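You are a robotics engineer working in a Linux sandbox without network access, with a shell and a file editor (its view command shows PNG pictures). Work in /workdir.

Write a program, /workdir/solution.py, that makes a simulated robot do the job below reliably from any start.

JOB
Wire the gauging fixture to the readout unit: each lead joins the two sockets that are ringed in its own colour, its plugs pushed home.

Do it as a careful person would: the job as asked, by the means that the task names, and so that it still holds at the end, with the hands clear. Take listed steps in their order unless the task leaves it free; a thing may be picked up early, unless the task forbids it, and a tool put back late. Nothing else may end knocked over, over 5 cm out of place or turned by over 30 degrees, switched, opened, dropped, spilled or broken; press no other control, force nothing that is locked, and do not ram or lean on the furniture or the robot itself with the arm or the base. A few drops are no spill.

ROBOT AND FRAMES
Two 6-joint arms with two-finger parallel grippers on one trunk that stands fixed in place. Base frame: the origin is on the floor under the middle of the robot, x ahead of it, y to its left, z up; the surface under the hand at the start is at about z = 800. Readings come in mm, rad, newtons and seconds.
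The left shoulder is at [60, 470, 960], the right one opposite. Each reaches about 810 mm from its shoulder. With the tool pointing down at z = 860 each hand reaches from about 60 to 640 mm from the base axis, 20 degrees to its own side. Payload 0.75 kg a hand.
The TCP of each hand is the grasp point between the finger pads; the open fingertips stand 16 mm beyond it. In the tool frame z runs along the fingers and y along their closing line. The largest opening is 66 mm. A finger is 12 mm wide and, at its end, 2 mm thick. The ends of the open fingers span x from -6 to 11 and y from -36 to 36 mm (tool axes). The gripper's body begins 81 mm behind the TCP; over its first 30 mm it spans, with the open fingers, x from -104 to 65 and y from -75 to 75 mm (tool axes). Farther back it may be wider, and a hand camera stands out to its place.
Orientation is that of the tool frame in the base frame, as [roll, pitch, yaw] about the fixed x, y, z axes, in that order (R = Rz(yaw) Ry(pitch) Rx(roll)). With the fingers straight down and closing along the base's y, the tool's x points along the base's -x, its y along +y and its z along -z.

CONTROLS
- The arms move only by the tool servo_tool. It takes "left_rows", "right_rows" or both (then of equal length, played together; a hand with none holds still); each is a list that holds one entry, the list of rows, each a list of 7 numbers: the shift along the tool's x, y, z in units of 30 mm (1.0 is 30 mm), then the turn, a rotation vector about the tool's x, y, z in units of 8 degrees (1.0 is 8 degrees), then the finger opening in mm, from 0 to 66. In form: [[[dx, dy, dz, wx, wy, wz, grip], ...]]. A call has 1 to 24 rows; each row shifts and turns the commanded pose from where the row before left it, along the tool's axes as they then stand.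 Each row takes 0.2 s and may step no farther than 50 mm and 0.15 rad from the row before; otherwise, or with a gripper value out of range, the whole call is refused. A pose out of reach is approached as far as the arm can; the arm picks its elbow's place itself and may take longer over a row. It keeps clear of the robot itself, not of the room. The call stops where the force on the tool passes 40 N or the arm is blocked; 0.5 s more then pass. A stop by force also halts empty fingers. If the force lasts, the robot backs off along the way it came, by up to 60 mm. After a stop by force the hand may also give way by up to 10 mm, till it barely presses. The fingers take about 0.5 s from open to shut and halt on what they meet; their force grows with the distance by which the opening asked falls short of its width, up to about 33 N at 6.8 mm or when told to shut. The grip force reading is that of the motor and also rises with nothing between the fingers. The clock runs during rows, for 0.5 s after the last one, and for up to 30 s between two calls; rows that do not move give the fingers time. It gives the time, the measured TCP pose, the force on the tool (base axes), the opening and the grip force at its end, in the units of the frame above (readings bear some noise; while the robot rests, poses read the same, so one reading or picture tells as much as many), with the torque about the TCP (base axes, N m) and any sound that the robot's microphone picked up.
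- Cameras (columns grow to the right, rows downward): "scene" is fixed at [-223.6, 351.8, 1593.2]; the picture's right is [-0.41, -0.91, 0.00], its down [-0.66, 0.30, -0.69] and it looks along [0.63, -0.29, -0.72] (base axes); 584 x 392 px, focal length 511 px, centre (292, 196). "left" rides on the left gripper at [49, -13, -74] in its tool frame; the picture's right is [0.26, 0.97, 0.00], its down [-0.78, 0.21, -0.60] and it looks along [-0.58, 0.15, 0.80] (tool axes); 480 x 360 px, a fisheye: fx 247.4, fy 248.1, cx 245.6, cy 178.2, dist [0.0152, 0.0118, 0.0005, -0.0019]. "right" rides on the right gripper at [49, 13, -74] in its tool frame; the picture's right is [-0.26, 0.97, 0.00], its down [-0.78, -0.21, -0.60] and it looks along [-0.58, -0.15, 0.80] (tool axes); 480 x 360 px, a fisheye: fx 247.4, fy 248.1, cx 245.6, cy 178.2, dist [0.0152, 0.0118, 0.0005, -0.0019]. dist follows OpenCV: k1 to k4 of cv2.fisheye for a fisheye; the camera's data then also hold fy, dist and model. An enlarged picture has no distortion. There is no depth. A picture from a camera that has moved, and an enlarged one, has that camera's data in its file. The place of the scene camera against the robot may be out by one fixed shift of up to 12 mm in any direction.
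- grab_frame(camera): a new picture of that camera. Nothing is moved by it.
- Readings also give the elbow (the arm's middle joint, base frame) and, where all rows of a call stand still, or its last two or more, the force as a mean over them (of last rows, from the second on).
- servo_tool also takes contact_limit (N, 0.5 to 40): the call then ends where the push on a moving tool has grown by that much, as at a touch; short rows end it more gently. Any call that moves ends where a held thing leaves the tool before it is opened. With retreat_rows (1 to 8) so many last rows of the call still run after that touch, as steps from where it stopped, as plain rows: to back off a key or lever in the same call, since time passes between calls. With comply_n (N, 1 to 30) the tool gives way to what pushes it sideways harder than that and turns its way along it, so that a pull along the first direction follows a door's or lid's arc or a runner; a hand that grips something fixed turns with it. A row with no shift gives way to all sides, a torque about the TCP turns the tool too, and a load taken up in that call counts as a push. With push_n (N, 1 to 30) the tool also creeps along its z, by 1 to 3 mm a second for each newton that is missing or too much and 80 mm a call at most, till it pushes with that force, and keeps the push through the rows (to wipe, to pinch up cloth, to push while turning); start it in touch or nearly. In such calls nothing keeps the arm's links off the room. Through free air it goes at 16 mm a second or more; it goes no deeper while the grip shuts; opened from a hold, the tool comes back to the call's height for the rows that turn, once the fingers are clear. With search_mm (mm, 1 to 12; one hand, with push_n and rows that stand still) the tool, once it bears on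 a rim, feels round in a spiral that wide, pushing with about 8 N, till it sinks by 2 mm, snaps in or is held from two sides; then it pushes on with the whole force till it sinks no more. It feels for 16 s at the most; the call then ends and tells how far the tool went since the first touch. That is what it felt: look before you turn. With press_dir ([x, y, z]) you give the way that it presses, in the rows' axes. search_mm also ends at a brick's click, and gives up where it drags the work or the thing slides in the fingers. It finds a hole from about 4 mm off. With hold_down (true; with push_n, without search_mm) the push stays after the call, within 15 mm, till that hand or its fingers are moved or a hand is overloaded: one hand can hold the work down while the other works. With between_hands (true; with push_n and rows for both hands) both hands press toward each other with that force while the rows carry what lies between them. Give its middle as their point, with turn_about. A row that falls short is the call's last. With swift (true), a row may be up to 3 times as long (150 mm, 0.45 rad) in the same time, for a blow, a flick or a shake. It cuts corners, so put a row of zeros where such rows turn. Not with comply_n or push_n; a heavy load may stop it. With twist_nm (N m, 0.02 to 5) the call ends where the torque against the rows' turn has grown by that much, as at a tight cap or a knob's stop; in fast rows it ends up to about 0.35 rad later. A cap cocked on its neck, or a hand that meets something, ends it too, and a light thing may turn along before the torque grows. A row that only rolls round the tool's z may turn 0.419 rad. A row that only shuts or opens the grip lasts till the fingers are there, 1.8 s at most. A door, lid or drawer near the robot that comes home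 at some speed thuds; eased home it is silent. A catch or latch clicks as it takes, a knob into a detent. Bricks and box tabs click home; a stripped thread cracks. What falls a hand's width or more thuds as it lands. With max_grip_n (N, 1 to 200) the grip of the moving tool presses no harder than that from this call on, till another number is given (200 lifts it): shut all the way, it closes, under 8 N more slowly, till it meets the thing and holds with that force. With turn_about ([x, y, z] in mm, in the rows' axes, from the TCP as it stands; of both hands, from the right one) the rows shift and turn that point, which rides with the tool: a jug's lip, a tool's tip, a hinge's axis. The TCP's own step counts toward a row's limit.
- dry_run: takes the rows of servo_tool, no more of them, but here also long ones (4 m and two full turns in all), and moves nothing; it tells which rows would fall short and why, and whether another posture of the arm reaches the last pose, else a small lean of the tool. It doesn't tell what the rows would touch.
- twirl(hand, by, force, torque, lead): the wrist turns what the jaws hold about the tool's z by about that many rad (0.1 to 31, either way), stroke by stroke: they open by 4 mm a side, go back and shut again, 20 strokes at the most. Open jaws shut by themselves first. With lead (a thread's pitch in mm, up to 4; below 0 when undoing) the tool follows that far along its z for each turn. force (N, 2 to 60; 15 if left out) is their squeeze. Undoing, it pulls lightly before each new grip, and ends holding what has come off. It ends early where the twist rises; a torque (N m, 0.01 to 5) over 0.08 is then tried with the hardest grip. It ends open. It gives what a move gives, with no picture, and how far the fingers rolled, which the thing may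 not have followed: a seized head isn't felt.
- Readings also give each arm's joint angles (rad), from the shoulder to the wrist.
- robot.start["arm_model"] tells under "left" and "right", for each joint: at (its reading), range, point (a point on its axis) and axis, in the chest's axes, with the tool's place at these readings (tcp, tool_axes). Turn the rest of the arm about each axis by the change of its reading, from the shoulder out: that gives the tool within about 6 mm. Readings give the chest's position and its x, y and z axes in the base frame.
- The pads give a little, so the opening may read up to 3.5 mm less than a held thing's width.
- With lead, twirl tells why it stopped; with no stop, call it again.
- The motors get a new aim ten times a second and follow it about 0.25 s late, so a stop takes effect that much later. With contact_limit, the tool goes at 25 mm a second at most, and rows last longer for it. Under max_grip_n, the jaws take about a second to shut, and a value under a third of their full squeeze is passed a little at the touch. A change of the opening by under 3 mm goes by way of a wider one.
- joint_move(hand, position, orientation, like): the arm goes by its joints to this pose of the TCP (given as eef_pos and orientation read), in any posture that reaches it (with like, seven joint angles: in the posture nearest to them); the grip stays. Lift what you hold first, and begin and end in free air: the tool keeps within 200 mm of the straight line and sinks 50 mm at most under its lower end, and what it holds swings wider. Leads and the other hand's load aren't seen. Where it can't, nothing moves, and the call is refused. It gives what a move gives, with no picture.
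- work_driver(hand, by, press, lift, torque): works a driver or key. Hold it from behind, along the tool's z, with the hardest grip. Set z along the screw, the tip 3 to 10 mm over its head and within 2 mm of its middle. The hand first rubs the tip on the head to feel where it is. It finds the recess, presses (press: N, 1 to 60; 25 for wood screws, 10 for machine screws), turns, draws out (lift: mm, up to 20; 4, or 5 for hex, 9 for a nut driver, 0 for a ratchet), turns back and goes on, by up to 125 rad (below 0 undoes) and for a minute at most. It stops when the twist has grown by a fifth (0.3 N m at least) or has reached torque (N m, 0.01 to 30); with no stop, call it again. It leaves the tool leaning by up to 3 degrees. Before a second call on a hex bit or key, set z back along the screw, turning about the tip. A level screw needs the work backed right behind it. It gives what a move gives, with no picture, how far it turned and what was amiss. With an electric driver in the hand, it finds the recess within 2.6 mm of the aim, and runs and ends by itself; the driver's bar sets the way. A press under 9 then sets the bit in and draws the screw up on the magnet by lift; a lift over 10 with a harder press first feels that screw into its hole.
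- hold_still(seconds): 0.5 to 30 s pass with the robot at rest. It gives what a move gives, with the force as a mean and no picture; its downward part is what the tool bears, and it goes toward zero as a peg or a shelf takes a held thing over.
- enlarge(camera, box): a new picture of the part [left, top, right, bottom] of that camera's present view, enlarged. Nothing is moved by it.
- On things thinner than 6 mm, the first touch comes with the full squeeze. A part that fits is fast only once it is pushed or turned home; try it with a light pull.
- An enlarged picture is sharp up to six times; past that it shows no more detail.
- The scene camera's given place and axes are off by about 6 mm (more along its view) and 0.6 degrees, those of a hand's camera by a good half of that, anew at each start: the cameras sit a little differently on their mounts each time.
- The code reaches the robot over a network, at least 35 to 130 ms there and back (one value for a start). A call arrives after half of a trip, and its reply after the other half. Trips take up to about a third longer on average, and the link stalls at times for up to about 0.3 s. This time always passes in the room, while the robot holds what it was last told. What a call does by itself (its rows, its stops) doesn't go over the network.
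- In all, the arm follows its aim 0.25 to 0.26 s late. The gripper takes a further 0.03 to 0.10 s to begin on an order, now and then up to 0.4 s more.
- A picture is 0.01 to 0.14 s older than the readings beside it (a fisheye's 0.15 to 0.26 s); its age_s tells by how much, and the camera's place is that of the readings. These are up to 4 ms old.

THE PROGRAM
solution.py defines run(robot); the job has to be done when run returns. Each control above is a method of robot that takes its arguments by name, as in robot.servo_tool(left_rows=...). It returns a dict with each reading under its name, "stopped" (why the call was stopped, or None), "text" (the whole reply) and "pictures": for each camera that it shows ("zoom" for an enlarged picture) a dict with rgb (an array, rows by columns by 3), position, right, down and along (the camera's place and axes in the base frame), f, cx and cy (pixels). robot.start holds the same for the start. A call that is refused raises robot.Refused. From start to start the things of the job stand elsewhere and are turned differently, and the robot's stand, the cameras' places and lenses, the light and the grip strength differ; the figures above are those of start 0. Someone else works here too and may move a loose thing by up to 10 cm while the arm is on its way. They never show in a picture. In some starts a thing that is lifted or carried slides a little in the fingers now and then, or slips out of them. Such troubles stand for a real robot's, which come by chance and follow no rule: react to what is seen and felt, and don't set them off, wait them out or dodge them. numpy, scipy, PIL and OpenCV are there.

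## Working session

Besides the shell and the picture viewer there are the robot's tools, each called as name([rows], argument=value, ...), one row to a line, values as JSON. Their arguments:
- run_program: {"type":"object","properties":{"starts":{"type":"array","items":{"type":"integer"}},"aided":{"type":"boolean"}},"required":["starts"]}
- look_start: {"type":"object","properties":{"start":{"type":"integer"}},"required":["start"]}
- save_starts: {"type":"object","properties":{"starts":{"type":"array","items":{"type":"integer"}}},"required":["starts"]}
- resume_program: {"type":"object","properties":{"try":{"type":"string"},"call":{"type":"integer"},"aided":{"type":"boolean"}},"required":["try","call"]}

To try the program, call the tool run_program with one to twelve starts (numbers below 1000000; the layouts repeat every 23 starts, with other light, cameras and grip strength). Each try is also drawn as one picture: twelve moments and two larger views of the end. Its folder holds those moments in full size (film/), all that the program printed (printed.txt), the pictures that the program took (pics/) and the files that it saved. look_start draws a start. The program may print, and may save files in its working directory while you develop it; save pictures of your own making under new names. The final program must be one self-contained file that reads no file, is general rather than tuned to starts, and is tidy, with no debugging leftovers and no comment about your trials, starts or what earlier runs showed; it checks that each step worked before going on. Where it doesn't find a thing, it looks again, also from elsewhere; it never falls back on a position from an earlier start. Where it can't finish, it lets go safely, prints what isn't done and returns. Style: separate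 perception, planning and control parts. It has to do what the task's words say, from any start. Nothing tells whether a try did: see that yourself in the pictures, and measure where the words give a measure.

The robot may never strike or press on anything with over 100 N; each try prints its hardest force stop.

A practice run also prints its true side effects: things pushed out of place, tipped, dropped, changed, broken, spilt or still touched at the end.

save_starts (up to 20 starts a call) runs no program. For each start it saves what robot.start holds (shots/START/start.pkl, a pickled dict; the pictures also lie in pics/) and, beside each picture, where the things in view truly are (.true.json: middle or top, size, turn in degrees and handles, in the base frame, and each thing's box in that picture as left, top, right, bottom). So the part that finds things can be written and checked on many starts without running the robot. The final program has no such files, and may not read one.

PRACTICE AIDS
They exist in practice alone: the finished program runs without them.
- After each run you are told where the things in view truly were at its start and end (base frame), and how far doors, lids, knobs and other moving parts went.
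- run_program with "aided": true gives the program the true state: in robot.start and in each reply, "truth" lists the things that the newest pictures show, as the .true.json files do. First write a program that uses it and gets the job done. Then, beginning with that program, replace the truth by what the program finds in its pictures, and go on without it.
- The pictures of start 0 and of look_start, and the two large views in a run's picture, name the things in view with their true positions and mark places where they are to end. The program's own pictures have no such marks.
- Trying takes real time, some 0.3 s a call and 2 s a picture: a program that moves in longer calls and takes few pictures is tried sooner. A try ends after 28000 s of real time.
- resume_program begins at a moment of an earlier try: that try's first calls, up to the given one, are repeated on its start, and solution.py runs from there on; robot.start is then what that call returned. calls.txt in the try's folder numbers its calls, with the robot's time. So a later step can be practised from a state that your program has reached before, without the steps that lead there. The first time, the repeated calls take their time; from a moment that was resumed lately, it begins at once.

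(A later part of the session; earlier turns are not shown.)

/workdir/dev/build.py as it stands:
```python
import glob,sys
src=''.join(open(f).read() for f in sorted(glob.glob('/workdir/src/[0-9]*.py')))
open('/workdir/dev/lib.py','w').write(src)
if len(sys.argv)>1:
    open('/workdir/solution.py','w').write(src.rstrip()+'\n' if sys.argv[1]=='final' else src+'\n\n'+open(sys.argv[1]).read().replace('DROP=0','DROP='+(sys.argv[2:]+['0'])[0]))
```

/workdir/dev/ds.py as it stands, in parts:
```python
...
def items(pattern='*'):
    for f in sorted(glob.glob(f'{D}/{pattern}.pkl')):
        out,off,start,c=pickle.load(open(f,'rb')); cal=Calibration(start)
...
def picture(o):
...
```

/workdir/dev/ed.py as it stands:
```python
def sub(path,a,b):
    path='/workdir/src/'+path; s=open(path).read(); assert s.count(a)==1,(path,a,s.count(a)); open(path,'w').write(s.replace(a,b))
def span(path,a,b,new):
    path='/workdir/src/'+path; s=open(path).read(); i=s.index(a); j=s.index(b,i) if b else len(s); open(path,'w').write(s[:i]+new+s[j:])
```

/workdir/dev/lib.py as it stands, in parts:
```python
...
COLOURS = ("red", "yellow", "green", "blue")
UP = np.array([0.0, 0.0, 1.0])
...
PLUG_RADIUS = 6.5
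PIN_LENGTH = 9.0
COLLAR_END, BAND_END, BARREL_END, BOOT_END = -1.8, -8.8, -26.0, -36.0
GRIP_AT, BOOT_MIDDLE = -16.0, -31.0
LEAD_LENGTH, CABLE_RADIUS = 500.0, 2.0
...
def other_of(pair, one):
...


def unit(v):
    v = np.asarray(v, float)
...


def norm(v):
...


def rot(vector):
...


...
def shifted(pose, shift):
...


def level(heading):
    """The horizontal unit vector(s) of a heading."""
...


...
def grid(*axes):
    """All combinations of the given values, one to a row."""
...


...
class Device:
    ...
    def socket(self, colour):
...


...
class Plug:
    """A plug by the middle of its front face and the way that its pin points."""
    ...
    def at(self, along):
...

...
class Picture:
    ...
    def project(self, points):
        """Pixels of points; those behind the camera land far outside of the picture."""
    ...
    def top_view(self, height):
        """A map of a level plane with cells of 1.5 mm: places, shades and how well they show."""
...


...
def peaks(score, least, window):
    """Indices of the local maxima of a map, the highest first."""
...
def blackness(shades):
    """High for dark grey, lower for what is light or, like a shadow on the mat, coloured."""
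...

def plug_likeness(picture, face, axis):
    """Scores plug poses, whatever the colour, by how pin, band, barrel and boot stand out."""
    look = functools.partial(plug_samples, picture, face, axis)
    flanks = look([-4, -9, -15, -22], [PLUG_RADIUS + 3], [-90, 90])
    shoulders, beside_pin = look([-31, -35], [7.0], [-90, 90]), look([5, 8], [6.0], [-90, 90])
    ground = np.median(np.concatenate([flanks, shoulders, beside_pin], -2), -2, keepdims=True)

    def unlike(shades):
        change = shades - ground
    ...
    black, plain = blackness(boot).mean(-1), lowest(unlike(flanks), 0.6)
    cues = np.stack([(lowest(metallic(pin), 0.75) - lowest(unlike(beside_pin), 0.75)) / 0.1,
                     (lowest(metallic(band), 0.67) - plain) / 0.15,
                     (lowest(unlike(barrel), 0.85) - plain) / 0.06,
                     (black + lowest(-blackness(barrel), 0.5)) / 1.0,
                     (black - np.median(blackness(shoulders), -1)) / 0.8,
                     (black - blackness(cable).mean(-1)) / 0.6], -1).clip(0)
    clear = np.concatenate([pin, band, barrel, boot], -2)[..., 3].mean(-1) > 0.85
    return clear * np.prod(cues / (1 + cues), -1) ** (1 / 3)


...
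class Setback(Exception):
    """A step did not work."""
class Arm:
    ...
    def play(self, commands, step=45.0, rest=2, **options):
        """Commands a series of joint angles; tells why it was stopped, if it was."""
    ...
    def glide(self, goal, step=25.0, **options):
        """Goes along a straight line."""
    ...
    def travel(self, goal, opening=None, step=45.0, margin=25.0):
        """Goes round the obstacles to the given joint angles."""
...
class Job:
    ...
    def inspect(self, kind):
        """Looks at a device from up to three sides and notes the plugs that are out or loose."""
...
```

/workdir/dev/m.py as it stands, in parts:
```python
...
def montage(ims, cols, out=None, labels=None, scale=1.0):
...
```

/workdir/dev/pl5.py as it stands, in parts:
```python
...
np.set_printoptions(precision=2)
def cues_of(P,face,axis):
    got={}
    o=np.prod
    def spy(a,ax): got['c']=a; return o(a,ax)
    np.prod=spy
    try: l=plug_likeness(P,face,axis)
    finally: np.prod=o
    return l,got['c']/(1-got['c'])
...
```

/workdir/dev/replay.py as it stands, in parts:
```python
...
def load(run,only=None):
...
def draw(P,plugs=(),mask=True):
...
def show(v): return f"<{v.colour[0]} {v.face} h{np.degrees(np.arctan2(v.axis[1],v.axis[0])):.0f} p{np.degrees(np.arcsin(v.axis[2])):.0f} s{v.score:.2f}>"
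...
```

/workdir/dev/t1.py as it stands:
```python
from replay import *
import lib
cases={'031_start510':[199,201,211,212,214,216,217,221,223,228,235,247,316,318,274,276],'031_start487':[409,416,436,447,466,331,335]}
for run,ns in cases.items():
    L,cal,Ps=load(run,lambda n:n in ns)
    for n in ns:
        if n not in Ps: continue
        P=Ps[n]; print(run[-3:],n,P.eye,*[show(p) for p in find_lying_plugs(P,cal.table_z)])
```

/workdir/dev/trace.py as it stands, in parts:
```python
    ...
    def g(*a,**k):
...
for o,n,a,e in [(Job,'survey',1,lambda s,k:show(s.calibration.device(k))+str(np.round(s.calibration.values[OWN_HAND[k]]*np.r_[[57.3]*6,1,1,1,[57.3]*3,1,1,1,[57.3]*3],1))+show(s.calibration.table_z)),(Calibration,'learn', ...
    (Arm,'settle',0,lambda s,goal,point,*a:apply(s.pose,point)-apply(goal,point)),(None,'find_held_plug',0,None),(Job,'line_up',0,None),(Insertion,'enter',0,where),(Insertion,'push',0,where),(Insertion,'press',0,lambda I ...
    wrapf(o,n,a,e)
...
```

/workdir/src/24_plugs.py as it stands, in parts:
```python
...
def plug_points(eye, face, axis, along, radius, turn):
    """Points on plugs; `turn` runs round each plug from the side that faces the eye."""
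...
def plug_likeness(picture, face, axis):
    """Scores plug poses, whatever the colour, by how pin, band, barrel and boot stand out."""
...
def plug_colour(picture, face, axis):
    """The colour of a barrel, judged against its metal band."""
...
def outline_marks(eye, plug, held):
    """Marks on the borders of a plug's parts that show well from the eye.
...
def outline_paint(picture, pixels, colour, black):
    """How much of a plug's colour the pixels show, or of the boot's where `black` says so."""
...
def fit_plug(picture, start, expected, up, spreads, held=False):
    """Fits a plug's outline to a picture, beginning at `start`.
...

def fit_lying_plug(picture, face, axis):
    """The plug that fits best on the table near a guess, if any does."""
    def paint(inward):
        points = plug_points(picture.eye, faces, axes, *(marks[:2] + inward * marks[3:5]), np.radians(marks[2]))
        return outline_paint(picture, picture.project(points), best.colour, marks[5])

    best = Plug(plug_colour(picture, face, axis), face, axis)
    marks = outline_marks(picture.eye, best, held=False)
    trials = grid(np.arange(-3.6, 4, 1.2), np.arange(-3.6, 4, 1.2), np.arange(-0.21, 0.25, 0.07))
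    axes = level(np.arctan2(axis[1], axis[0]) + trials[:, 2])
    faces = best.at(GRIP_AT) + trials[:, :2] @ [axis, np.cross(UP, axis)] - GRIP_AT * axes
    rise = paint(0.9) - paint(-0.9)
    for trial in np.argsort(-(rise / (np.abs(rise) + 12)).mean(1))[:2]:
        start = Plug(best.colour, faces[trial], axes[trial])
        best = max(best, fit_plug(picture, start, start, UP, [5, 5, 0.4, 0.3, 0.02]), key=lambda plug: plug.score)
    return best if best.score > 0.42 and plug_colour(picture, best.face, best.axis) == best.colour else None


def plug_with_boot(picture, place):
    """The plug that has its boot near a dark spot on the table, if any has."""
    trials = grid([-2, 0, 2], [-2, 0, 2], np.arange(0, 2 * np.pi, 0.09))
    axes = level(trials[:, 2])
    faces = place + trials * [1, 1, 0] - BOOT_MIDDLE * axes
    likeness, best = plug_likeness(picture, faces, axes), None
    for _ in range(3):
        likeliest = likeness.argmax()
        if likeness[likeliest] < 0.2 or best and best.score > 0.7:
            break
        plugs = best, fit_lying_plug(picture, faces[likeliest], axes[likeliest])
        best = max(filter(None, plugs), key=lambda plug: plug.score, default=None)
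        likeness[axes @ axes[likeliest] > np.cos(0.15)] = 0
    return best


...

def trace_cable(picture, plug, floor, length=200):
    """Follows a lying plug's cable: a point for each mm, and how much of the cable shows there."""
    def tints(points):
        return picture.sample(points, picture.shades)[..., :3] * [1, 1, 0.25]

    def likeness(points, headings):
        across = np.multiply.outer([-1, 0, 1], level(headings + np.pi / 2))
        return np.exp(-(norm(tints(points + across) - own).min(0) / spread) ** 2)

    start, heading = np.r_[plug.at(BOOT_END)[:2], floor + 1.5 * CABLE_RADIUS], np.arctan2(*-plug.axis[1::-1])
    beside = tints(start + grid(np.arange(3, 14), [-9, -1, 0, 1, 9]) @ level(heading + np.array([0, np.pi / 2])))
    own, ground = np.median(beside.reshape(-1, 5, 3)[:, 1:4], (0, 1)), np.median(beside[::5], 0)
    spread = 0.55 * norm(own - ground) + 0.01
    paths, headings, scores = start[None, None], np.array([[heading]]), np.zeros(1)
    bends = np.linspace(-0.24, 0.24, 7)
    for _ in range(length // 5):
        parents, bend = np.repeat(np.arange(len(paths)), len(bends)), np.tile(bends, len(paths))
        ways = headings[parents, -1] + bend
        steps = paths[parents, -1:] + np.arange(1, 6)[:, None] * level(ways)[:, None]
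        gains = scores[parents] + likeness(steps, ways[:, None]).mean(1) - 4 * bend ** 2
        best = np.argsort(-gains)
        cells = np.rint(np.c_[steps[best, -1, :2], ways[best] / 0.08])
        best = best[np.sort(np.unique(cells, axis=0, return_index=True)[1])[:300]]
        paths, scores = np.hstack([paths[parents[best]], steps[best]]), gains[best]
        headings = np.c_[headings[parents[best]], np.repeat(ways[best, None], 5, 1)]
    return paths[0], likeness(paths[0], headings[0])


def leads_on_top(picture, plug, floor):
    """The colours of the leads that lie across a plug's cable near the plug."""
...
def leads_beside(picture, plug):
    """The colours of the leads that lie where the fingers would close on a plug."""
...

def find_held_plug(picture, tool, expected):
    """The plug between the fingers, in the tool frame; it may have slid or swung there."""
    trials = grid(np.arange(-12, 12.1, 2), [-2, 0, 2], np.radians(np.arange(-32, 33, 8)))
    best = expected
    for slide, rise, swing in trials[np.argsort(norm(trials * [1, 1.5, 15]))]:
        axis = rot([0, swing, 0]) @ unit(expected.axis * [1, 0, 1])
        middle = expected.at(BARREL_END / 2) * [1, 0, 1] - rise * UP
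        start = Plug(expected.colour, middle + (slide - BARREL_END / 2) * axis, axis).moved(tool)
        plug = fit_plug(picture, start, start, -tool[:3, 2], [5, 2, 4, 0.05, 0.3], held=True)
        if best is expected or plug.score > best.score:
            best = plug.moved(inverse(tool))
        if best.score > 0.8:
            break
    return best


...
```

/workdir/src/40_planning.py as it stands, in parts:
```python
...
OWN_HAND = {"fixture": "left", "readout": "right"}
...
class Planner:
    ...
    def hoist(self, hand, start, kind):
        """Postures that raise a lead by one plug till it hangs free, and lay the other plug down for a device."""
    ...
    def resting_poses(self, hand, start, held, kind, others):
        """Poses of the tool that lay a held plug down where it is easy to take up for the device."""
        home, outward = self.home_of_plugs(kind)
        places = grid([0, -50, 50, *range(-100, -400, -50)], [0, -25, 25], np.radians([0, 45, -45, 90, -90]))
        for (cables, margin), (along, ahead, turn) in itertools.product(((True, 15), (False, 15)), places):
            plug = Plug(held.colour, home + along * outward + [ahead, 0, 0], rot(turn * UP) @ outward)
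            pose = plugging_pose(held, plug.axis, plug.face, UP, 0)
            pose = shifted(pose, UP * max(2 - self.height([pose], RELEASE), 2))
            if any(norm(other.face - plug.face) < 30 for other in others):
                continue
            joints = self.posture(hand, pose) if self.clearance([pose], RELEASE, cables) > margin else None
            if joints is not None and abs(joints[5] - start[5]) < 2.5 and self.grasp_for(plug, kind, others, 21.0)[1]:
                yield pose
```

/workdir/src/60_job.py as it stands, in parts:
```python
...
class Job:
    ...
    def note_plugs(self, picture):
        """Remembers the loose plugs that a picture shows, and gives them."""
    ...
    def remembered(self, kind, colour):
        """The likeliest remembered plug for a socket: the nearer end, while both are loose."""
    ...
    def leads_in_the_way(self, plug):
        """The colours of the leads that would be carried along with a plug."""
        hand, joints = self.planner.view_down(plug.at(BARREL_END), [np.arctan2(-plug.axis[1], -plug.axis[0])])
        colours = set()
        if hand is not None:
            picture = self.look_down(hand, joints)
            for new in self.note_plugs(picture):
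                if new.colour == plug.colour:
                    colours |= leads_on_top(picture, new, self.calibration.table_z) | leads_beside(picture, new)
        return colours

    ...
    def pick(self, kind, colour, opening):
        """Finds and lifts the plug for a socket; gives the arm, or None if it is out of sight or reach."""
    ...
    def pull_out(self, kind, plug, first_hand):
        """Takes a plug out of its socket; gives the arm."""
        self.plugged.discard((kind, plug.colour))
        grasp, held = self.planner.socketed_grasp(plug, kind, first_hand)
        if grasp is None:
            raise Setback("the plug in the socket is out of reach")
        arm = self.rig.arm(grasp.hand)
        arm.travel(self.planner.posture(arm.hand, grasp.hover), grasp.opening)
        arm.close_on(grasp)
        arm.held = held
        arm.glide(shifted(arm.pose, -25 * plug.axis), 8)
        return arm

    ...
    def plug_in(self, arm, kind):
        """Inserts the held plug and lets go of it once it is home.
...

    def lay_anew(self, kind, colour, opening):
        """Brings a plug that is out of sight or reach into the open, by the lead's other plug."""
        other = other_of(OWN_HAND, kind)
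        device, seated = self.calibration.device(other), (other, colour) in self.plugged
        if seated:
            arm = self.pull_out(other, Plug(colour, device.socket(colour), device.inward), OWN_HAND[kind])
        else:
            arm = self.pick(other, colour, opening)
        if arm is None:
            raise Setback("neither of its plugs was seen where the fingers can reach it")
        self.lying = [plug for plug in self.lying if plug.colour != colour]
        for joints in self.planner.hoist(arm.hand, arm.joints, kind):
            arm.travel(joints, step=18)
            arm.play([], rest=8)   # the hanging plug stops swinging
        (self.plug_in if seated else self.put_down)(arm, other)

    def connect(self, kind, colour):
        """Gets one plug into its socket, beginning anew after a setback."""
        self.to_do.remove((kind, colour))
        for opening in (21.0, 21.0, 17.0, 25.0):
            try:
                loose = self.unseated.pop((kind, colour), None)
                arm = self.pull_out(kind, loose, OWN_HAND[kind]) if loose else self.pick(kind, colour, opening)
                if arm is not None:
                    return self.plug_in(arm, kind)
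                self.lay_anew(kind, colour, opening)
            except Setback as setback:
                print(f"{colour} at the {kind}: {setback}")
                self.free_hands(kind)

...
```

View /workdir/view/a.png

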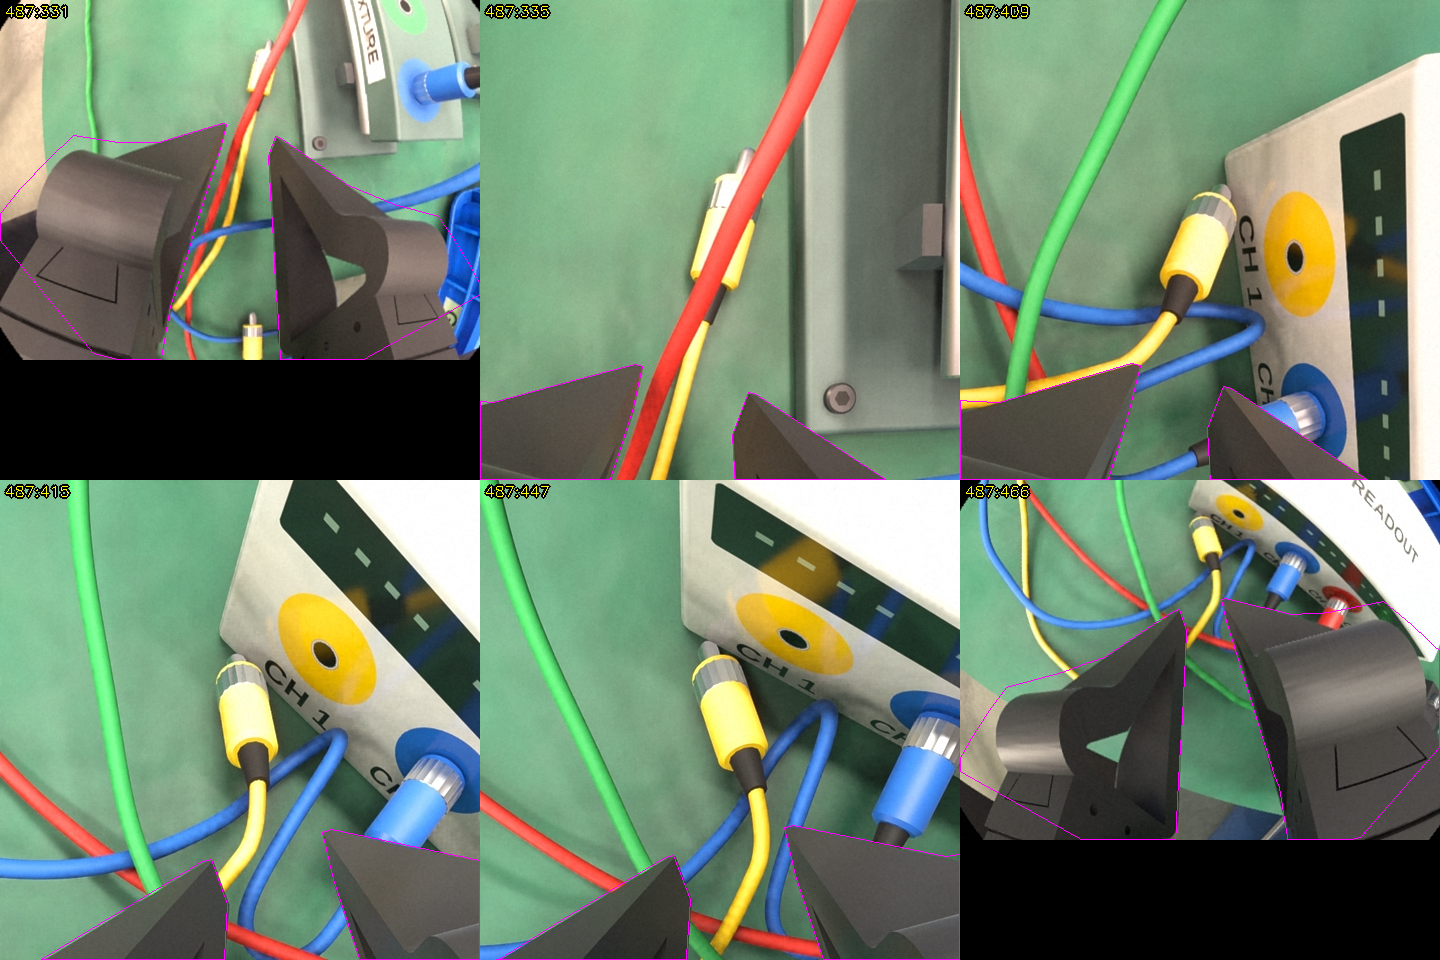

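```bash
cd /workdir && mkdir -p dev/v4 && cp src/*.py dev/v4/ && cat > /tmp/e.py <<'E'
import sys; sys.path.insert(0,'/workdir/dev')
from ed import *
span('24_plugs.py','def fit_lying_plug','def plug_with_boot','''def tilted(plug, eye, tilt):
    """A plug that looks much like a flat one from the eye, but has its pin raised by `tilt`."""
    middle = plug.at(GRIP_AT)
    axis = rot(tilt * unit(np.cross(plug.axis, eye - middle))) @ plug.axis
    along, radii = np.array([(PIN_LENGTH - 2, 2.5), (0, PLUG_RADIUS), (BARREL_END, PLUG_RADIUS), (BOOT_END, 2.3)]).T
    rise = np.max(radii * norm(axis[:2]) - (along - GRIP_AT) * axis[2]) - PLUG_RADIUS
    return Plug(plug.colour, middle + rise * (eye - middle) / (eye - middle)[2] - GRIP_AT * axis, axis)


def fit_near(picture, guess, spreads):
    """The plug that fits best a little shifted and turned on the table from a guess."""
    def paint(inward):
        points = plug_points(picture.eye, faces, axes, *(marks[:2] + inward * marks[3:5]), np.radians(marks[2]))
        return outline_paint(picture, picture.project(points), guess.colour, marks[5])

    marks, heading = outline_marks(picture.eye, guess, held=False), np.arctan2(*guess.axis[1::-1])
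    trials = grid(np.arange(-3.6, 4, 1.2), np.arange(-3.6, 4, 1.2), np.arange(-0.21, 0.25, 0.07))
    axes = level(heading + trials[:, 2]) * norm(guess.axis[:2]) + guess.axis * UP
    faces = guess.at(GRIP_AT) + trials[:, :2] @ level(heading + np.array([0, np.pi / 2])) - GRIP_AT * axes
    rise = paint(0.9) - paint(-0.9)
    starts = [Plug(guess.colour, faces[k], axes[k]) for k in np.argsort(-(rise / (np.abs(rise) + 12)).mean(1))[:2]]
    return max((fit_plug(picture, start, start, UP, spreads) for start in starts), key=lambda plug: plug.score)


def fit_lying_plug(picture, face, axis):
    """The plug that fits best near a guess, if any does: flat on the table, or else propped up."""
    guess = Plug(plug_colour(picture, face, axis), face, axis)
    best = fit_near(picture, guess, [5, 5, 0.4, 0.3, 0.02])
    for tilt in (-0.25, -0.5, 0.2) if 0.2 < best.score < 0.75 else ():
        plug = fit_near(picture, tilted(guess, picture.eye, tilt), [5, 5, 1.5, 0.3, 0.1])
        plug.score -= 0.15
        best = max(best, plug, key=lambda plug: plug.score)
    return best if best.score > 0.42 and plug_colour(picture, best.face, best.axis) == best.colour else None


''')
E
python /tmp/e.py && python dev/build.py && cd dev && time OMP_NUM_THREADS=1 python t1.py; cat ds.py
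```

```text
510 199 [413.3 343.  979.1] <b [410.3 356.9 807.2] h76 p1 s0.93> <g [360.4 384.3 806.6] h91 p0 s0.80> <r [426.9 314.8 808.6] h35 p-16 s0.67>
510 201 [532.5 102.8 979.9] <r [428.7 312.4 807. ] h12 p-9 s0.59> <b [408.9 356.7 806.8] h79 p0 s0.56>
510 211 [360.7 313.2 951.3] <b [409.8 356.3 806.4] h77 p-1 s0.95>
510 212 [360.6 313.2 951.3] <b [409.8 356.7 807.5] h77 p2 s0.82> <g [360.5 384.1 806.2] h90 p-1 s0.80>
510 214 [395.3 347.1 979.9] <b [409.9 357.3 807.2] h77 p1 s0.92> <g [361.  384.6 806.8] h89 p1 s0.87> <y [367.9 235.9 807. ] h55 p1 s0.71> <r [426.9 314.8 806.6] h36 p-16 s0.69>
510 216 [371.1 282.1 953. ] <b [410.2 356.4 806.7] h77 p-0 s0.90>
510 217 [371.1 282.1 953. ] <y [368.2 236.9 807. ] h55 p2 s0.76> <g [360.1 383.6 806.4] h92 p-1 s0.74> <b [410.  356.3 806.7] h77 p-1 s0.74>
510 221 [394.9 437.2 980.5] <b [410.3 357.2 806.7] h76 p-1 s0.93> <g [360.9 384.8 806.7] h89 p0 s0.91> <r [426.1 316.5 808.7] h40 p-16 s0.75> <y [367.9 234.8 807.1] h55 p1 s0.71> <y [366.9 227.1 803.4] h-99 p-32 s0.52>
510 223 [374.3 278.3 950.2] <b [410.1 356.5 806.6] h77 p-0 s0.87>
510 228 [392.6 526.2 981.3] <g [360.9 384.9 806.8] h89 p-0 s0.86> <b [410.4 357.4 806.8] h76 p-0 s0.83> <r [425.8 314.3 806.2] h40 p-21 s0.73>
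510 235 [367.8 285.5 951.7] <b [410.  356.6 806.7] h77 p-0 s0.92>
510 247 [368.  302.7 951.5] <b [410.  356.7 806.6] h76 p-0 s0.95>
510 316 [392.  327.  977.1] <g [361.7 368.4 806.7] h89 p0 s0.84> <b [410.2 356.9 807. ] h76 p0 s0.79> <r [422.1 319.9 806.4] h15 p-1 s0.75> <y [375.2 243.8 806.3] h57 p-3 s0.74>
510 318 [387.  296.4 951. ] <g [362.  368.4 806.6] h88 p-0 s0.89> <b [410.5 357.  806.5] h76 p-0 s0.85>
510 274 [277.   33.2 943.2] <r [349.7  14.4 813. ] h-29 p18 s0.82>
510 276 [290.3  31.7 948.1] <r [349.5  14.7 812.9] h-29 p17 s0.83>
487 409 [410.   53.1 942.5] <y [483.3  58.4 805.1] h42 p-25 s0.67>
487 416 [408.2  37.4 945.3] <y [482.6  59.5 805.7] h43 p-23 s0.59>
487 436 [405.4  62.7 946.5] <y [484.2  59.1 803.5] h44 p-22 s0.54>
487 447 [439.5  49.4 954. ] <y [483.2  58.4 805. ] h40 p-25 s0.72>
487 466 [422.6  54.7 948.2] <y [483.8  57.8 801.4] h39 p-29 s0.54>
487 331 [439.5 175.  947.3] <r [449.7 162.  807. ] h67 p-1 s0.50>
487 335 [439.7 171.1 949.5] <y [473.7 228.2 806.9] h73 p0 s0.62>
"""labelled set of lying plugs: python ds.py RUN... adds runs"""
import sys,os; sys.path.insert(0,'/workdir/dev')
from replay import *
D='/workdir/dev/ds'; os.makedirs(D,exist_ok=True)
def make(run):
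    txt=open(glob.glob(f'/workdir/runs/{run}')[0]+'/my.txt').read().splitlines()
    ns=sorted({int(l.split()[0]) for l in txt if ' note_plugs ' in l})
    if len(ns)>40: ns=ns[:30]+ns[30::6]
    L,cal,Ps=load(run,lambda n:n in ns); out=[]
    for n,P in Ps.items():
        TP=[(t['name'].split()[0],np.array(t['centre']),t['yaw']) for t in P.truth or [] if t['name'].endswith('plug')]
        shot=dict(P.shot,rgb=cv2.imencode('.png',P.rgb)[1])
        out.append(dict(run=run,n=n,shot=shot,pose=P.pose,hand=P.hand,clear=np.packbits(P.clear>.5),truth=TP,z=cal.table_z))
    c=pickle.load(open(f'/workdir/runs/{run}/cal.pkl','rb'))
    # offsets of my frame: the devices tell them
    T={k:[] for k in OWN_HAND}
    for e in L:
        for t in e[3].get('truth') or []:
            if t['name'].endswith('plug'):
                p=np.array(t['centre']); col=t['name'].split()[0]
                for k in T:
                    d=cal.device(k); q=d.socket(col)-13.5*d.inward
                    if norm(q-p)<25 and p[2]>825: T[k].append(q-p)
    off={OWN_HAND[k]:np.median(v,0) if v else np.zeros(3) for k,v in T.items()}
    start={k:v for k,v in L[0][3].items()}; start['pictures']={k:{**v,'rgb':None} for k,v in start['pictures'].items()}
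    pickle.dump((out,off,start,c),open(f'{D}/{run}.pkl','wb')); print(run,len(out),off)
def items(pattern='*'):
    for f in sorted(glob.glob(f'{D}/{pattern}.pkl')):
        out,off,start,c=pickle.load(open(f,'rb')); cal=Calibration(start)
        for k,v in c['first'].items(): cal.add_device(Device(*v))
        cal.values={k:np.r_[v,np.zeros(len(cal.spreads[k])-len(v))] for k,v in c['values'].items()}
        for o in out: yield dict(o,off=off[o['hand']],cal=cal)
def picture(o):
    rgb=cv2.imdecode(o['shot']['rgb'],1); P=Picture(dict(o['shot'],rgb=rgb),o['pose'],o['hand']); P.rgb=rgb
    P.clear=np.unpackbits(o['clear'])[:P.clear.size].reshape(P.clear.shape).astype(np.float32); return P
def true_plugs(o,P):
    R=[]
    for c,p,yaw in o['truth']:
        if 803<p[2]<811:
            ax=level(np.radians(yaw+90)); m=p+o['off']; m[2]=o['z']+6.5
            dark=lambda a:P.sample(m+grid([-15,-17,-19],[-3,-1.5,0,1.5,3])@[a,np.cross(UP,a)],np.where(P.clear>.5,P.brightness,255).astype(np.float32)+1).reshape(3,5).mean(0).min() or 999
            ax=min((ax,-ax),key=dark); pl=Plug(c,m+13.5*ax,ax)
            pts=pl.at(np.array([5,-5,-15,-25,-36.]))
            pl.visible=P.sample(pts,P.clear).min()>.99 and P.inside(P.project(pts),6).all() and norm(m-P.eye)<1.6*(P.eye[2]-806)
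            R.append(pl)
    return R
if __name__=='__main__':
    for r in sys.argv[1:]: make(os.path.basename(r))
real	0m16.661s
user	0m16.347s
sys	0m0.335s
```

```bash
cd /workdir/dev && cat > t2.py <<'E'
from replay import *
import lib,inspect
src=inspect.getsource(lib.plug_likeness).replace('return clear * np.prod(cues / (1 + cues), -1) ** (1 / 3)','return cues,clear * np.prod(cues / (1 + cues), -1) ** (1 / 3)').replace('def plug_likeness','def cues_of')
exec(src,lib.__dict__); np.set_printoptions(precision=2)
cases={'031_start510':[211,212,216,217,223,235,247,318]}
for run,ns in cases.items():
    L,cal,Ps=load(run,lambda n:n in ns)
    for n in ns:
        P=Ps[n]; floor=cal.table_z
        places, shades, clear = P.top_view(floor + PLUG_RADIUS)
        disc = cv2.getStructuringElement(cv2.MORPH_ELLIPSE, (11, 11))
        dark = cv2.morphologyEx(blackness(shades), cv2.MORPH_TOPHAT, disc)
        spots = peaks(cv2.GaussianBlur(dark * clear, (0, 0), 1.2), 0.25, 5)[:80]
        for place in places[tuple(spots.T)]:
            if norm(place[:2]-([402,297] if n<300 else [394,311]))<14:
                trials = grid([-2, 0, 2], [-2, 0, 2], np.arange(0, 2 * np.pi, 0.09))
                axes = level(trials[:, 2]); faces = place + trials * [1, 1, 0] - BOOT_MIDDLE * axes
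                c,l=lib.cues_of(P,faces,axes)
                soft=np.prod((c+.1)/(1+c),-1); k=soft.argmax()
                f=fit_lying_plug(P,faces[k],axes[k])
                print(n,place,l.max().round(2),np.degrees(trials[k,2]).round(),c[k],f and show(f))
E
OMP_NUM_THREADS=1 python t2.py
```

```text
211 [407.17 298.25 806.84] 0.27 217.0 [0.94 0.47 7.11 0.78 1.05 2.79] None
211 [390.67 298.25 806.84] 0.09 67.0 [2.15 0.36 1.06 0.13 0.34 0.39] None
212 [407.07 298.25 806.84] 0.23 211.0 [0.49 0.7  5.65 0.62 0.9  2.2 ] None
216 [407.12 300.12 806.84] 0.29 201.0 [1.19 0.64 4.92 0.62 1.11 2.87] None
216 [390.62 292.62 806.84] 0.05 31.0 [2.03 1.49 5.42 0.   0.45 0.28] None
217 [407.12 300.12 806.84] 0.27 206.0 [1.13 0.54 5.19 0.6  0.94 2.33] None
217 [390.62 292.62 806.84] 0.01 31.0 [1.74 1.38 5.15 0.   0.36 0.32] None
217 [395.12 285.12 806.84] 0.01 52.0 [1.47 1.43 4.94 0.   0.62 0.43] None
223 [407.35 300.8  806.84] 0.31 93.0 [1.66 0.68 2.32 0.74 2.05 1.35] None
223 [390.85 293.3  806.84] 0.03 211.0 [1.37 0.37 3.05 0.   0.74 0.54] None
235 [406.76 300.52 806.84] 0.3 206.0 [1.62 0.53 5.37 0.61 1.12 2.82] None
235 [390.26 293.02 806.84] 0.05 289.0 [1.15 0.71 5.23 0.19 0.3  0.45] None
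247 [406.98 299.73 806.84] 0.26 93.0 [1.9  0.58 1.85 0.63 1.05 1.44] None
247 [390.48 295.23 806.84] 0.06 15.0 [1.29 1.63 3.39 0.   0.38 0.42] None
318 [394.52 314.36 806.84] 0.33 299.0 [2.15 0.75 2.59 0.64 2.17 1.85] None
318 [397.52 297.86 806.84] 0.07 72.0 [0.52 1.3  5.47 0.05 0.19 0.45] None
```

```bash
cd /workdir && cat > /tmp/e.py <<'E'
import sys; sys.path.insert(0,'/workdir/dev')
from ed import *
span('24_plugs.py','def tilted','def trace_cable','''def fit_lying_plug(picture, face, axis):
    """The plug that fits best near a guess, if any does; a tilted one has to fit better than a flat one."""
    def paint(inward):
        points = plug_points(picture.eye, faces, axes, *(marks[:2] + inward * marks[3:5]), np.radians(marks[2]))
        return outline_paint(picture, picture.project(points), guess.colour, marks[5])

    guess, heading = Plug(plug_colour(picture, face, axis), face, axis), np.arctan2(axis[1], axis[0])
    marks = outline_marks(picture.eye, guess, held=False)
    trials = grid(np.arange(-3.6, 4, 1.2), np.arange(-3.6, 4, 1.2), np.arange(-0.21, 0.25, 0.07))
    axes = level(heading + trials[:, 2]) * norm(axis[:2]) + axis * UP
    faces = guess.at(GRIP_AT) + trials[:, :2] @ level(heading + np.array([0, np.pi / 2])) - GRIP_AT * axes
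    rise = paint(0.9) - paint(-0.9)
    starts = [Plug(guess.colour, faces[k], axes[k]) for k in np.argsort(-(rise / (np.abs(rise) + 12)).mean(1))[:2]]
    spreads, handicap = ([5, 5, 1.5, 0.3, 0.1], 0.15) if axis[2] else ([5, 5, 0.4, 0.3, 0.02], 0)
    best = max((fit_plug(picture, start, start, UP, spreads) for start in starts), key=lambda plug: plug.score)
    best.score -= handicap
    return best if best.score > 0.42 and plug_colour(picture, best.face, best.axis) == best.colour else None


def poses_with_boot(eye, place, pitch):
    """Faces and axes of plugs that rest on the table at a pitch and show their boot near a place."""
    along, radii = np.array([(PIN_LENGTH - 2, 2.5), (0, PLUG_RADIUS), (BARREL_END, PLUG_RADIUS), (BOOT_END, 2.3)]).T
    rise = np.max(radii * np.cos(pitch) - (along - BOOT_MIDDLE) * np.sin(pitch)) - PLUG_RADIUS
    trials = grid([-2, 0, 2], [-2, 0, 2], np.arange(0, 2 * np.pi, 0.09))
    axes = level(trials[:, 2]) * np.cos(pitch) + UP * np.sin(pitch)
    return place + rise * (eye - place) / (eye - place)[2] + trials * [1, 1, 0] - BOOT_MIDDLE * axes, axes


def plug_with_boot(picture, place):
    """The plug that has its boot near a dark spot on the table, if any has; it may be propped up."""
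    best = None
    for pitch, tries in ((0, 3), (-0.25, 2), (-0.5, 2), (0.2, 1)):
        faces, axes = poses_with_boot(picture.eye, place, pitch)
        likeness = plug_likeness(picture, faces, axes)
        if pitch == 0 and likeness.max() < 0.15:
            break
        for _ in range(tries):
            likeliest = likeness.argmax()
            if likeness[likeliest] < (0.27 if pitch else 0.2):
                break
            plugs = best, fit_lying_plug(picture, faces[likeliest], axes[likeliest])
            best = max(filter(None, plugs), key=lambda plug: plug.score, default=None)
            if best and best.score > 0.7:
                return best
            likeness[axes @ axes[likeliest] > np.cos(0.15)] = 0
    return best


def find_lying_plugs(picture, floor):
    """The plugs that a picture shows lying at the height of a floor, the surest first."""
    places, shades, clear = picture.top_view(floor + PLUG_RADIUS)
    disc = cv2.getStructuringElement(cv2.MORPH_ELLIPSE, (11, 11))
    dark = cv2.morphologyEx(blackness(shades), cv2.MORPH_TOPHAT, disc)
    spots = peaks(cv2.GaussianBlur(dark * clear, (0, 0), 1.2), 0.25, 5)[:80]
    plugs = [plug_with_boot(picture, place) for place in places[tuple(spots.T)]]
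    plugs = sorted(filter(None, plugs), key=lambda plug: -plug.score)
    return [plug for k, plug in enumerate(plugs)
            if all(norm(plug.at(GRIP_AT) - other.at(GRIP_AT)) > 10 for other in plugs[:k])]


''')
E
python /tmp/e.py && python dev/build.py && cd dev && time OMP_NUM_THREADS=1 python t1.py; ls /tmp/pl6* ds | head -50 | tr '\n' ' '
```

```text
510 199 [413.3 343.  979.1] <b [410.3 356.9 807.2] h76 p1 s0.93> <g [360.4 384.3 806.6] h91 p0 s0.80> <r [426.9 314.8 808.7] h35 p-17 s0.65>
510 201 [532.5 102.8 979.9] <r [426.4 318.3 806.7] h13 p-1 s0.59> <b [408.9 356.7 806.8] h79 p0 s0.56>
510 211 [360.7 313.2 951.3] <b [409.8 356.3 806.4] h77 p-1 s0.95> <r [425.4 312.8 805.8] h33 p-26 s0.65>
510 212 [360.6 313.2 951.3] <b [409.8 356.7 807.5] h77 p2 s0.82> <g [360.5 384.1 806.2] h90 p-1 s0.80> <r [424.5 312.5 806.8] h32 p-28 s0.62>
510 214 [395.3 347.1 979.9] <b [409.9 357.3 807.2] h77 p1 s0.92> <g [361.  384.6 806.8] h89 p1 s0.87> <y [367.9 235.9 807. ] h55 p1 s0.71> <r [427.5 315.9 806.8] h41 p-1 s0.67>
510 216 [371.1 282.1 953. ] <b [410.2 356.4 806.7] h77 p-0 s0.90> <r [425.8 312.9 805.8] h33 p-26 s0.57>
510 217 [371.1 282.1 953. ] <y [368.2 236.9 807. ] h55 p2 s0.76> <g [360.1 383.6 806.4] h92 p-1 s0.74> <b [410.  356.3 806.7] h77 p-1 s0.74> <r [424.7 312.2 806.6] h33 p-28 s0.60>
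510 221 [394.9 437.2 980.5] <b [410.3 357.2 806.7] h76 p-1 s0.93> <g [360.9 384.8 806.7] h89 p0 s0.91> <r [426.1 316.7 808.9] h40 p-16 s0.73> <y [367.9 234.8 807.1] h55 p1 s0.71>
510 223 [374.3 278.3 950.2] <b [410.1 356.5 806.6] h77 p-0 s0.87> <r [426.  312.9 805.7] h33 p-26 s0.62>
510 228 [392.6 526.2 981.3] <g [360.9 384.9 806.8] h89 p-0 s0.86> <b [410.4 357.4 806.8] h76 p-0 s0.83> <r [425.7 315.1 806.9] h40 p-21 s0.69>
510 235 [367.8 285.5 951.7] <b [410.  356.6 806.7] h77 p-0 s0.92> <r [425.6 312.9 805.9] h32 p-26 s0.62>
510 247 [368.  302.7 951.5] <b [410.  356.7 806.6] h76 p-0 s0.95> <r [425.6 313.4 805.5] h34 p-26 s0.65>
510 316 [392.  327.  977.1] <g [361.7 368.4 806.7] h89 p0 s0.84> <b [410.2 356.9 807. ] h76 p0 s0.79> <r [422.1 319.9 806.4] h15 p-1 s0.75> <y [375.2 243.8 806.3] h57 p-3 s0.74>
510 318 [387.  296.4 951. ] <g [362.  368.4 806.6] h88 p-0 s0.89> <b [410.5 357.  806.5] h76 p-0 s0.85> <r [420.2 319.1 805.9] h13 p-19 s0.70>
510 274 [277.   33.2 943.2] <r [349.7  14.4 813. ] h-29 p18 s0.82>
510 276 [290.3  31.7 948.1] <r [349.5  14.7 812.9] h-29 p17 s0.83>
487 409 [410.   53.1 942.5] <y [483.4  58.4 805. ] h42 p-25 s0.67>
487 416 [408.2  37.4 945.3] <y [482.8  59.6 805.6] h43 p-23 s0.59>
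487 436 [405.4  62.7 946.5] <y [484.2  59.2 803.5] h44 p-22 s0.54>
487 447 [439.5  49.4 954. ] <y [483.1  58.6 804.8] h41 p-25 s0.70>
487 466 [422.6  54.7 948.2] <y [483.7  60.7 807. ] h50 p-0 s0.52>
487 331 [439.5 175.  947.3] <r [449.7 162.  807. ] h67 p-1 s0.50>
487 335 [439.7 171.1 949.5] <y [473.7 228.2 806.9] h73 p0 s0.62>
/tmp/pl6_base.pkl /tmp/pl6_new.pkl  ds: 014_start0.pkl 015_start15.pkl 015_start6.pkl 017_start1.pkl 017_start10.pkl 017_start13.pkl 017_start14.pkl 017_start2.pkl 017_start20.pkl 017_start21.pkl 017_start3.pkl 017_start5.pkl 017_start7.pkl 017_start8.pkl 017_start9.pkl 023_start119.pkl 023_start27.pkl 023_start50.pkl 023_start73.pkl 025_start299.pkl 025_start305.pkl 025_start306.pkl 025_start307.pkl 025_start311.pkl 025_start312.pkl 025_start313.pkl 025_start314.pkl 025_start317.pkl 025_start319.pkl 025_start320.pkl 025_start321.pkl 026_start460.pkl 026_start464.pkl 026_start466.pkl 026_start467.pkl 026_start468.pkl 026_start472.pkl 026_start473.pkl 026_start475.pkl 026_start480.pkl 026_start482.pkl /workdir/dev/lib.py:587: RuntimeWarning: invalid value encountered in arccos
  rim = np.degrees(np.arccos(PLUG_RADIUS / norm(np.cross(eye - plug.face, plug.axis))))

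real	0m18.464s
user	0m18.140s
sys	0m0.325s
```

```bash
cd /workdir && cp /tmp/pl6_new.pkl /tmp/pl6_prev.pkl && cat > /tmp/e.py <<'E'
import sys; sys.path.insert(0,'/workdir/dev')
from ed import *
sub('24_plugs.py','''np.arccos(PLUG_RADIUS / norm(np.cross(eye - plug.face, plug.axis))))''','''np.arccos(PLUG_RADIUS / max(norm(np.cross(eye - plug.face, plug.axis)), PLUG_RADIUS)))''')
E
python /tmp/e.py && python dev/build.py && cd dev && export OMP_NUM_THREADS=1 && python pl6.py prev | cut -c1-400 && time timeout 570 python pl6.py new | cut -c1-400
```

```text
{'red': 205, 'yellow': 157, 'green': 170, 'blue': 155} 4 miss 023/119:112g 023/27:138g 023/50:111g 025/299:210g
78 odd 0.34 s
{'red': 205, 'yellow': 157, 'green': 171, 'blue': 155} 3 miss 023/119:112g 023/27:138g 023/50:111g
83 odd 0.59 s
real	2m50.245s
user	5m22.906s
sys	0m5.041s
```

```bash
cd /workdir/dev && cat > t3.py <<'E'
from ds import *
O=list(items('02[356]*')); R=pickle.load(open('/tmp/pl6_new.pkl','rb')); B=pickle.load(open('/tmp/pl6_prev.pkl','rb'))
ims=[];names=[]
for o,(F,_),(G,_) in zip(O,R,B):
    for f in F:
        if abs(f.axis[2])>.09:
            near=[g for g in G if norm(g.at(-14.)-f.at(-14.))<12]
            P=picture(o); print(o['run'],o['n'],'z' if P.dist is None else 'r',show(f),*map(show,near))
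            im=draw(P,[],False); c=np.rint(P.project(f.at(-14.))).astype(int); r=60 if P.dist is not None else 120
            im=cv2.copyMakeBorder(im,r,r,r,r,0)[c[1]:c[1]+2*r,c[0]:c[0]+2*r]; ims.append(cv2.resize(im,(200,200))); names.append(f"{o['n']}{f.colour[0]}")
montage(ims,7,'/workdir/view/a.png',names,1)
E
python t3.py; cat m.py | head -20
```

```text
023_start27 174 r <r [477.1 434.3 809.9] h-22 p7 s0.61> <r [477.7 437.9 807. ] h-13 p1 s0.61>
023_start73 152 z <r [399.8 137.8 809.8] h19 p7 s0.92> <r [399.8 137.8 809.8] h19 p7 s0.92>
023_start73 230 r <y [483.5  30.5 810.6] h-13 p-21 s0.49>
025_start305 67 r <b [ 324.7 -240.2  814.4] h-91 p12 s0.59> <b [ 326.2 -240.1  806.3] h-89 p0 s0.59>
025_start317 72 r <y [ 408.8 -362.   804.3] h-88 p-6 s0.70> <y [ 408.  -361.5  807.3] h-88 p-0 s0.66>
025_start319 124 r <g [385.7 -77.7 805.3] h-90 p-18 s0.73>
025_start319 178 r <g [383.8 -80.8 807.1] h-67 p-14 s0.78> <g [384.8 -80.3 806.8] h-71 p-2 s0.48>
026_start464 166 z <r [393.1 201.8 809.1] h33 p5 s0.84> <r [393.1 201.8 809.1] h33 p5 s0.84>
"""montage: m.py out cols files..."""
import sys, cv2, numpy as np, os
def montage(ims, cols, out=None, labels=None, scale=1.0):
    h=max(i.shape[0] for i in ims); w=max(i.shape[1] for i in ims)
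    rows=(len(ims)+cols-1)//cols
    M=np.zeros((rows*h,cols*w,3),np.uint8)
    for k,i in enumerate(ims):
        i=i.copy()
        if i.ndim==2: i=cv2.cvtColor(i,cv2.COLOR_GRAY2BGR)
        if labels: 
            cv2.putText(i,str(labels[k]),(4,16),0,0.5,(0,0,0),3); cv2.putText(i,str(labels[k]),(4,16),0,0.5,(0,255,255),1)
        M[k//cols*h:k//cols*h+i.shape[0],k%cols*w:k%cols*w+i.shape[1]]=i
    if scale!=1: M=cv2.resize(M,None,fx=scale,fy=scale,interpolation=cv2.INTER_AREA if scale<1 else cv2.INTER_CUBIC)
    if out: cv2.imwrite(out,M)
    return M
if __name__=='__main__':
    fs=sys.argv[3:]
    montage([cv2.imread(f) for f in fs],int(sys.argv[2]),sys.argv[1],[os.path.basename(f)[:-4] for f in fs],float(os.environ.get('S',1)))
```

View /workdir/view/a.png

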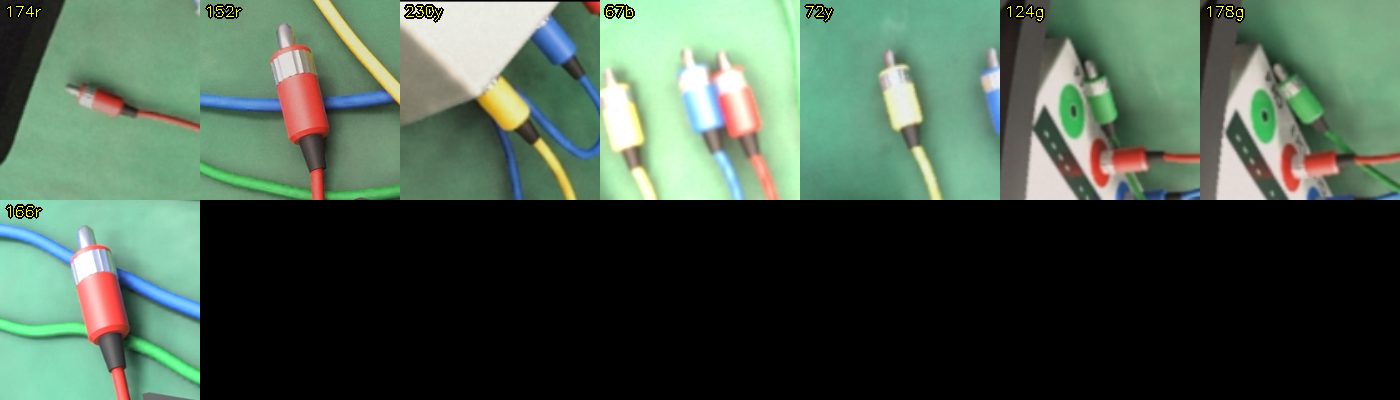

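```bash
cd /workdir && cat > /tmp/e.py <<'E'
import sys; sys.path.insert(0,'/workdir/dev')
from ed import *
sub('24_plugs.py','''def find_held_plug(''','''def plugs_behind(plug, others):
    """The colours of the plugs that lie against a plug's tail."""
    tail = plug.at(np.arange(-60, BARREL_END, 3))[:, None, :2]
    return {other.colour for other in others
            if norm(tail - other.at(np.arange(BARREL_END, 0, 3))[:, :2]).min() < 9} - {plug.colour}


def find_held_plug(''')
sub('60_job.py','''            for new in self.note_plugs(picture):
                if new.colour == plug.colour:
                    colours |= leads_on_top(picture, new, self.calibration.table_z) | leads_beside(picture, new)
''','''            found = self.note_plugs(picture)
            for new in (new for new in found if new.colour == plug.colour):
                colours |= leads_on_top(picture, new, self.calibration.table_z)
                colours |= leads_beside(picture, new) | plugs_behind(new, found)
''')
sub('60_job.py','''        self.plugged.discard((kind, plug.colour))
        grasp, held''','''        grasp, held''')
sub('60_job.py','''        arm.held = held
        arm.glide(shifted(arm.pose, -25''','''        arm.held = held
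        self.plugged.discard((kind, plug.colour))
        arm.glide(shifted(arm.pose, -25''')
span('60_job.py','    def lay_anew','    def connect','''    def finish_leads(self, kind, lost):
        """Connects the half-done leads that are not under a lost one, lest they be swept off with it."""
        for colour in COLOURS:
            if (kind, colour) in self.to_do and (other_of(OWN_HAND, kind), colour) in self.plugged:
                plug = self.remembered(kind, colour)
                if plug is not None and lost not in self.leads_in_the_way(plug):
                    self.connect(kind, colour)

    def lay_anew(self, kind, colour, opening):
        """Brings a plug that is out of sight or reach into the open, by the lead's other plug."""
        other = other_of(OWN_HAND, kind)
        if (other, colour) in self.to_do:
            self.to_do.remove((other, colour))
        self.finish_leads(other, colour)
        if (other, colour) in self.plugged:
            device = self.calibration.device(other)
            arm = self.pull_out(other, Plug(colour, device.socket(colour), device.inward), OWN_HAND[kind])
        else:
            arm = self.pick(other, colour, opening)
        if arm is None:
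            raise Setback("neither of its plugs was seen where the fingers can reach it")
        self.lying = [plug for plug in self.lying if plug.colour != colour]
        for joints in self.planner.hoist(arm.hand, arm.joints, kind):
            arm.travel(joints, step=18)
            arm.play([], rest=8)   # the hanging plug stops swinging
        self.plug_in(arm, other)

''')
sub('40_planning.py','''        places = grid([0, -50, 50,''','''        far_socket = self.calibration.device(other_of(OWN_HAND, kind)).socket(held.colour)
        places = grid([0, -50, 50,''')
sub('40_planning.py','''            if any(norm(other.face - plug.face) < 30 for other in others):
''','''            crowded = any(norm(other.face - plug.face) < 30 for other in others)
            if crowded or norm(plug.at(BOOT_END) - far_socket) > 0.75 * LEAD_LENGTH:
''')
E
python /tmp/e.py && sed -i "s/(Job,'lay_anew',1,None)/(Job,'lay_anew',1,None),(Job,'finish_leads',1,None)/" dev/trace.py && python dev/build.py && python dev/build.py dev/trace.py
```

```text
(no output)
```

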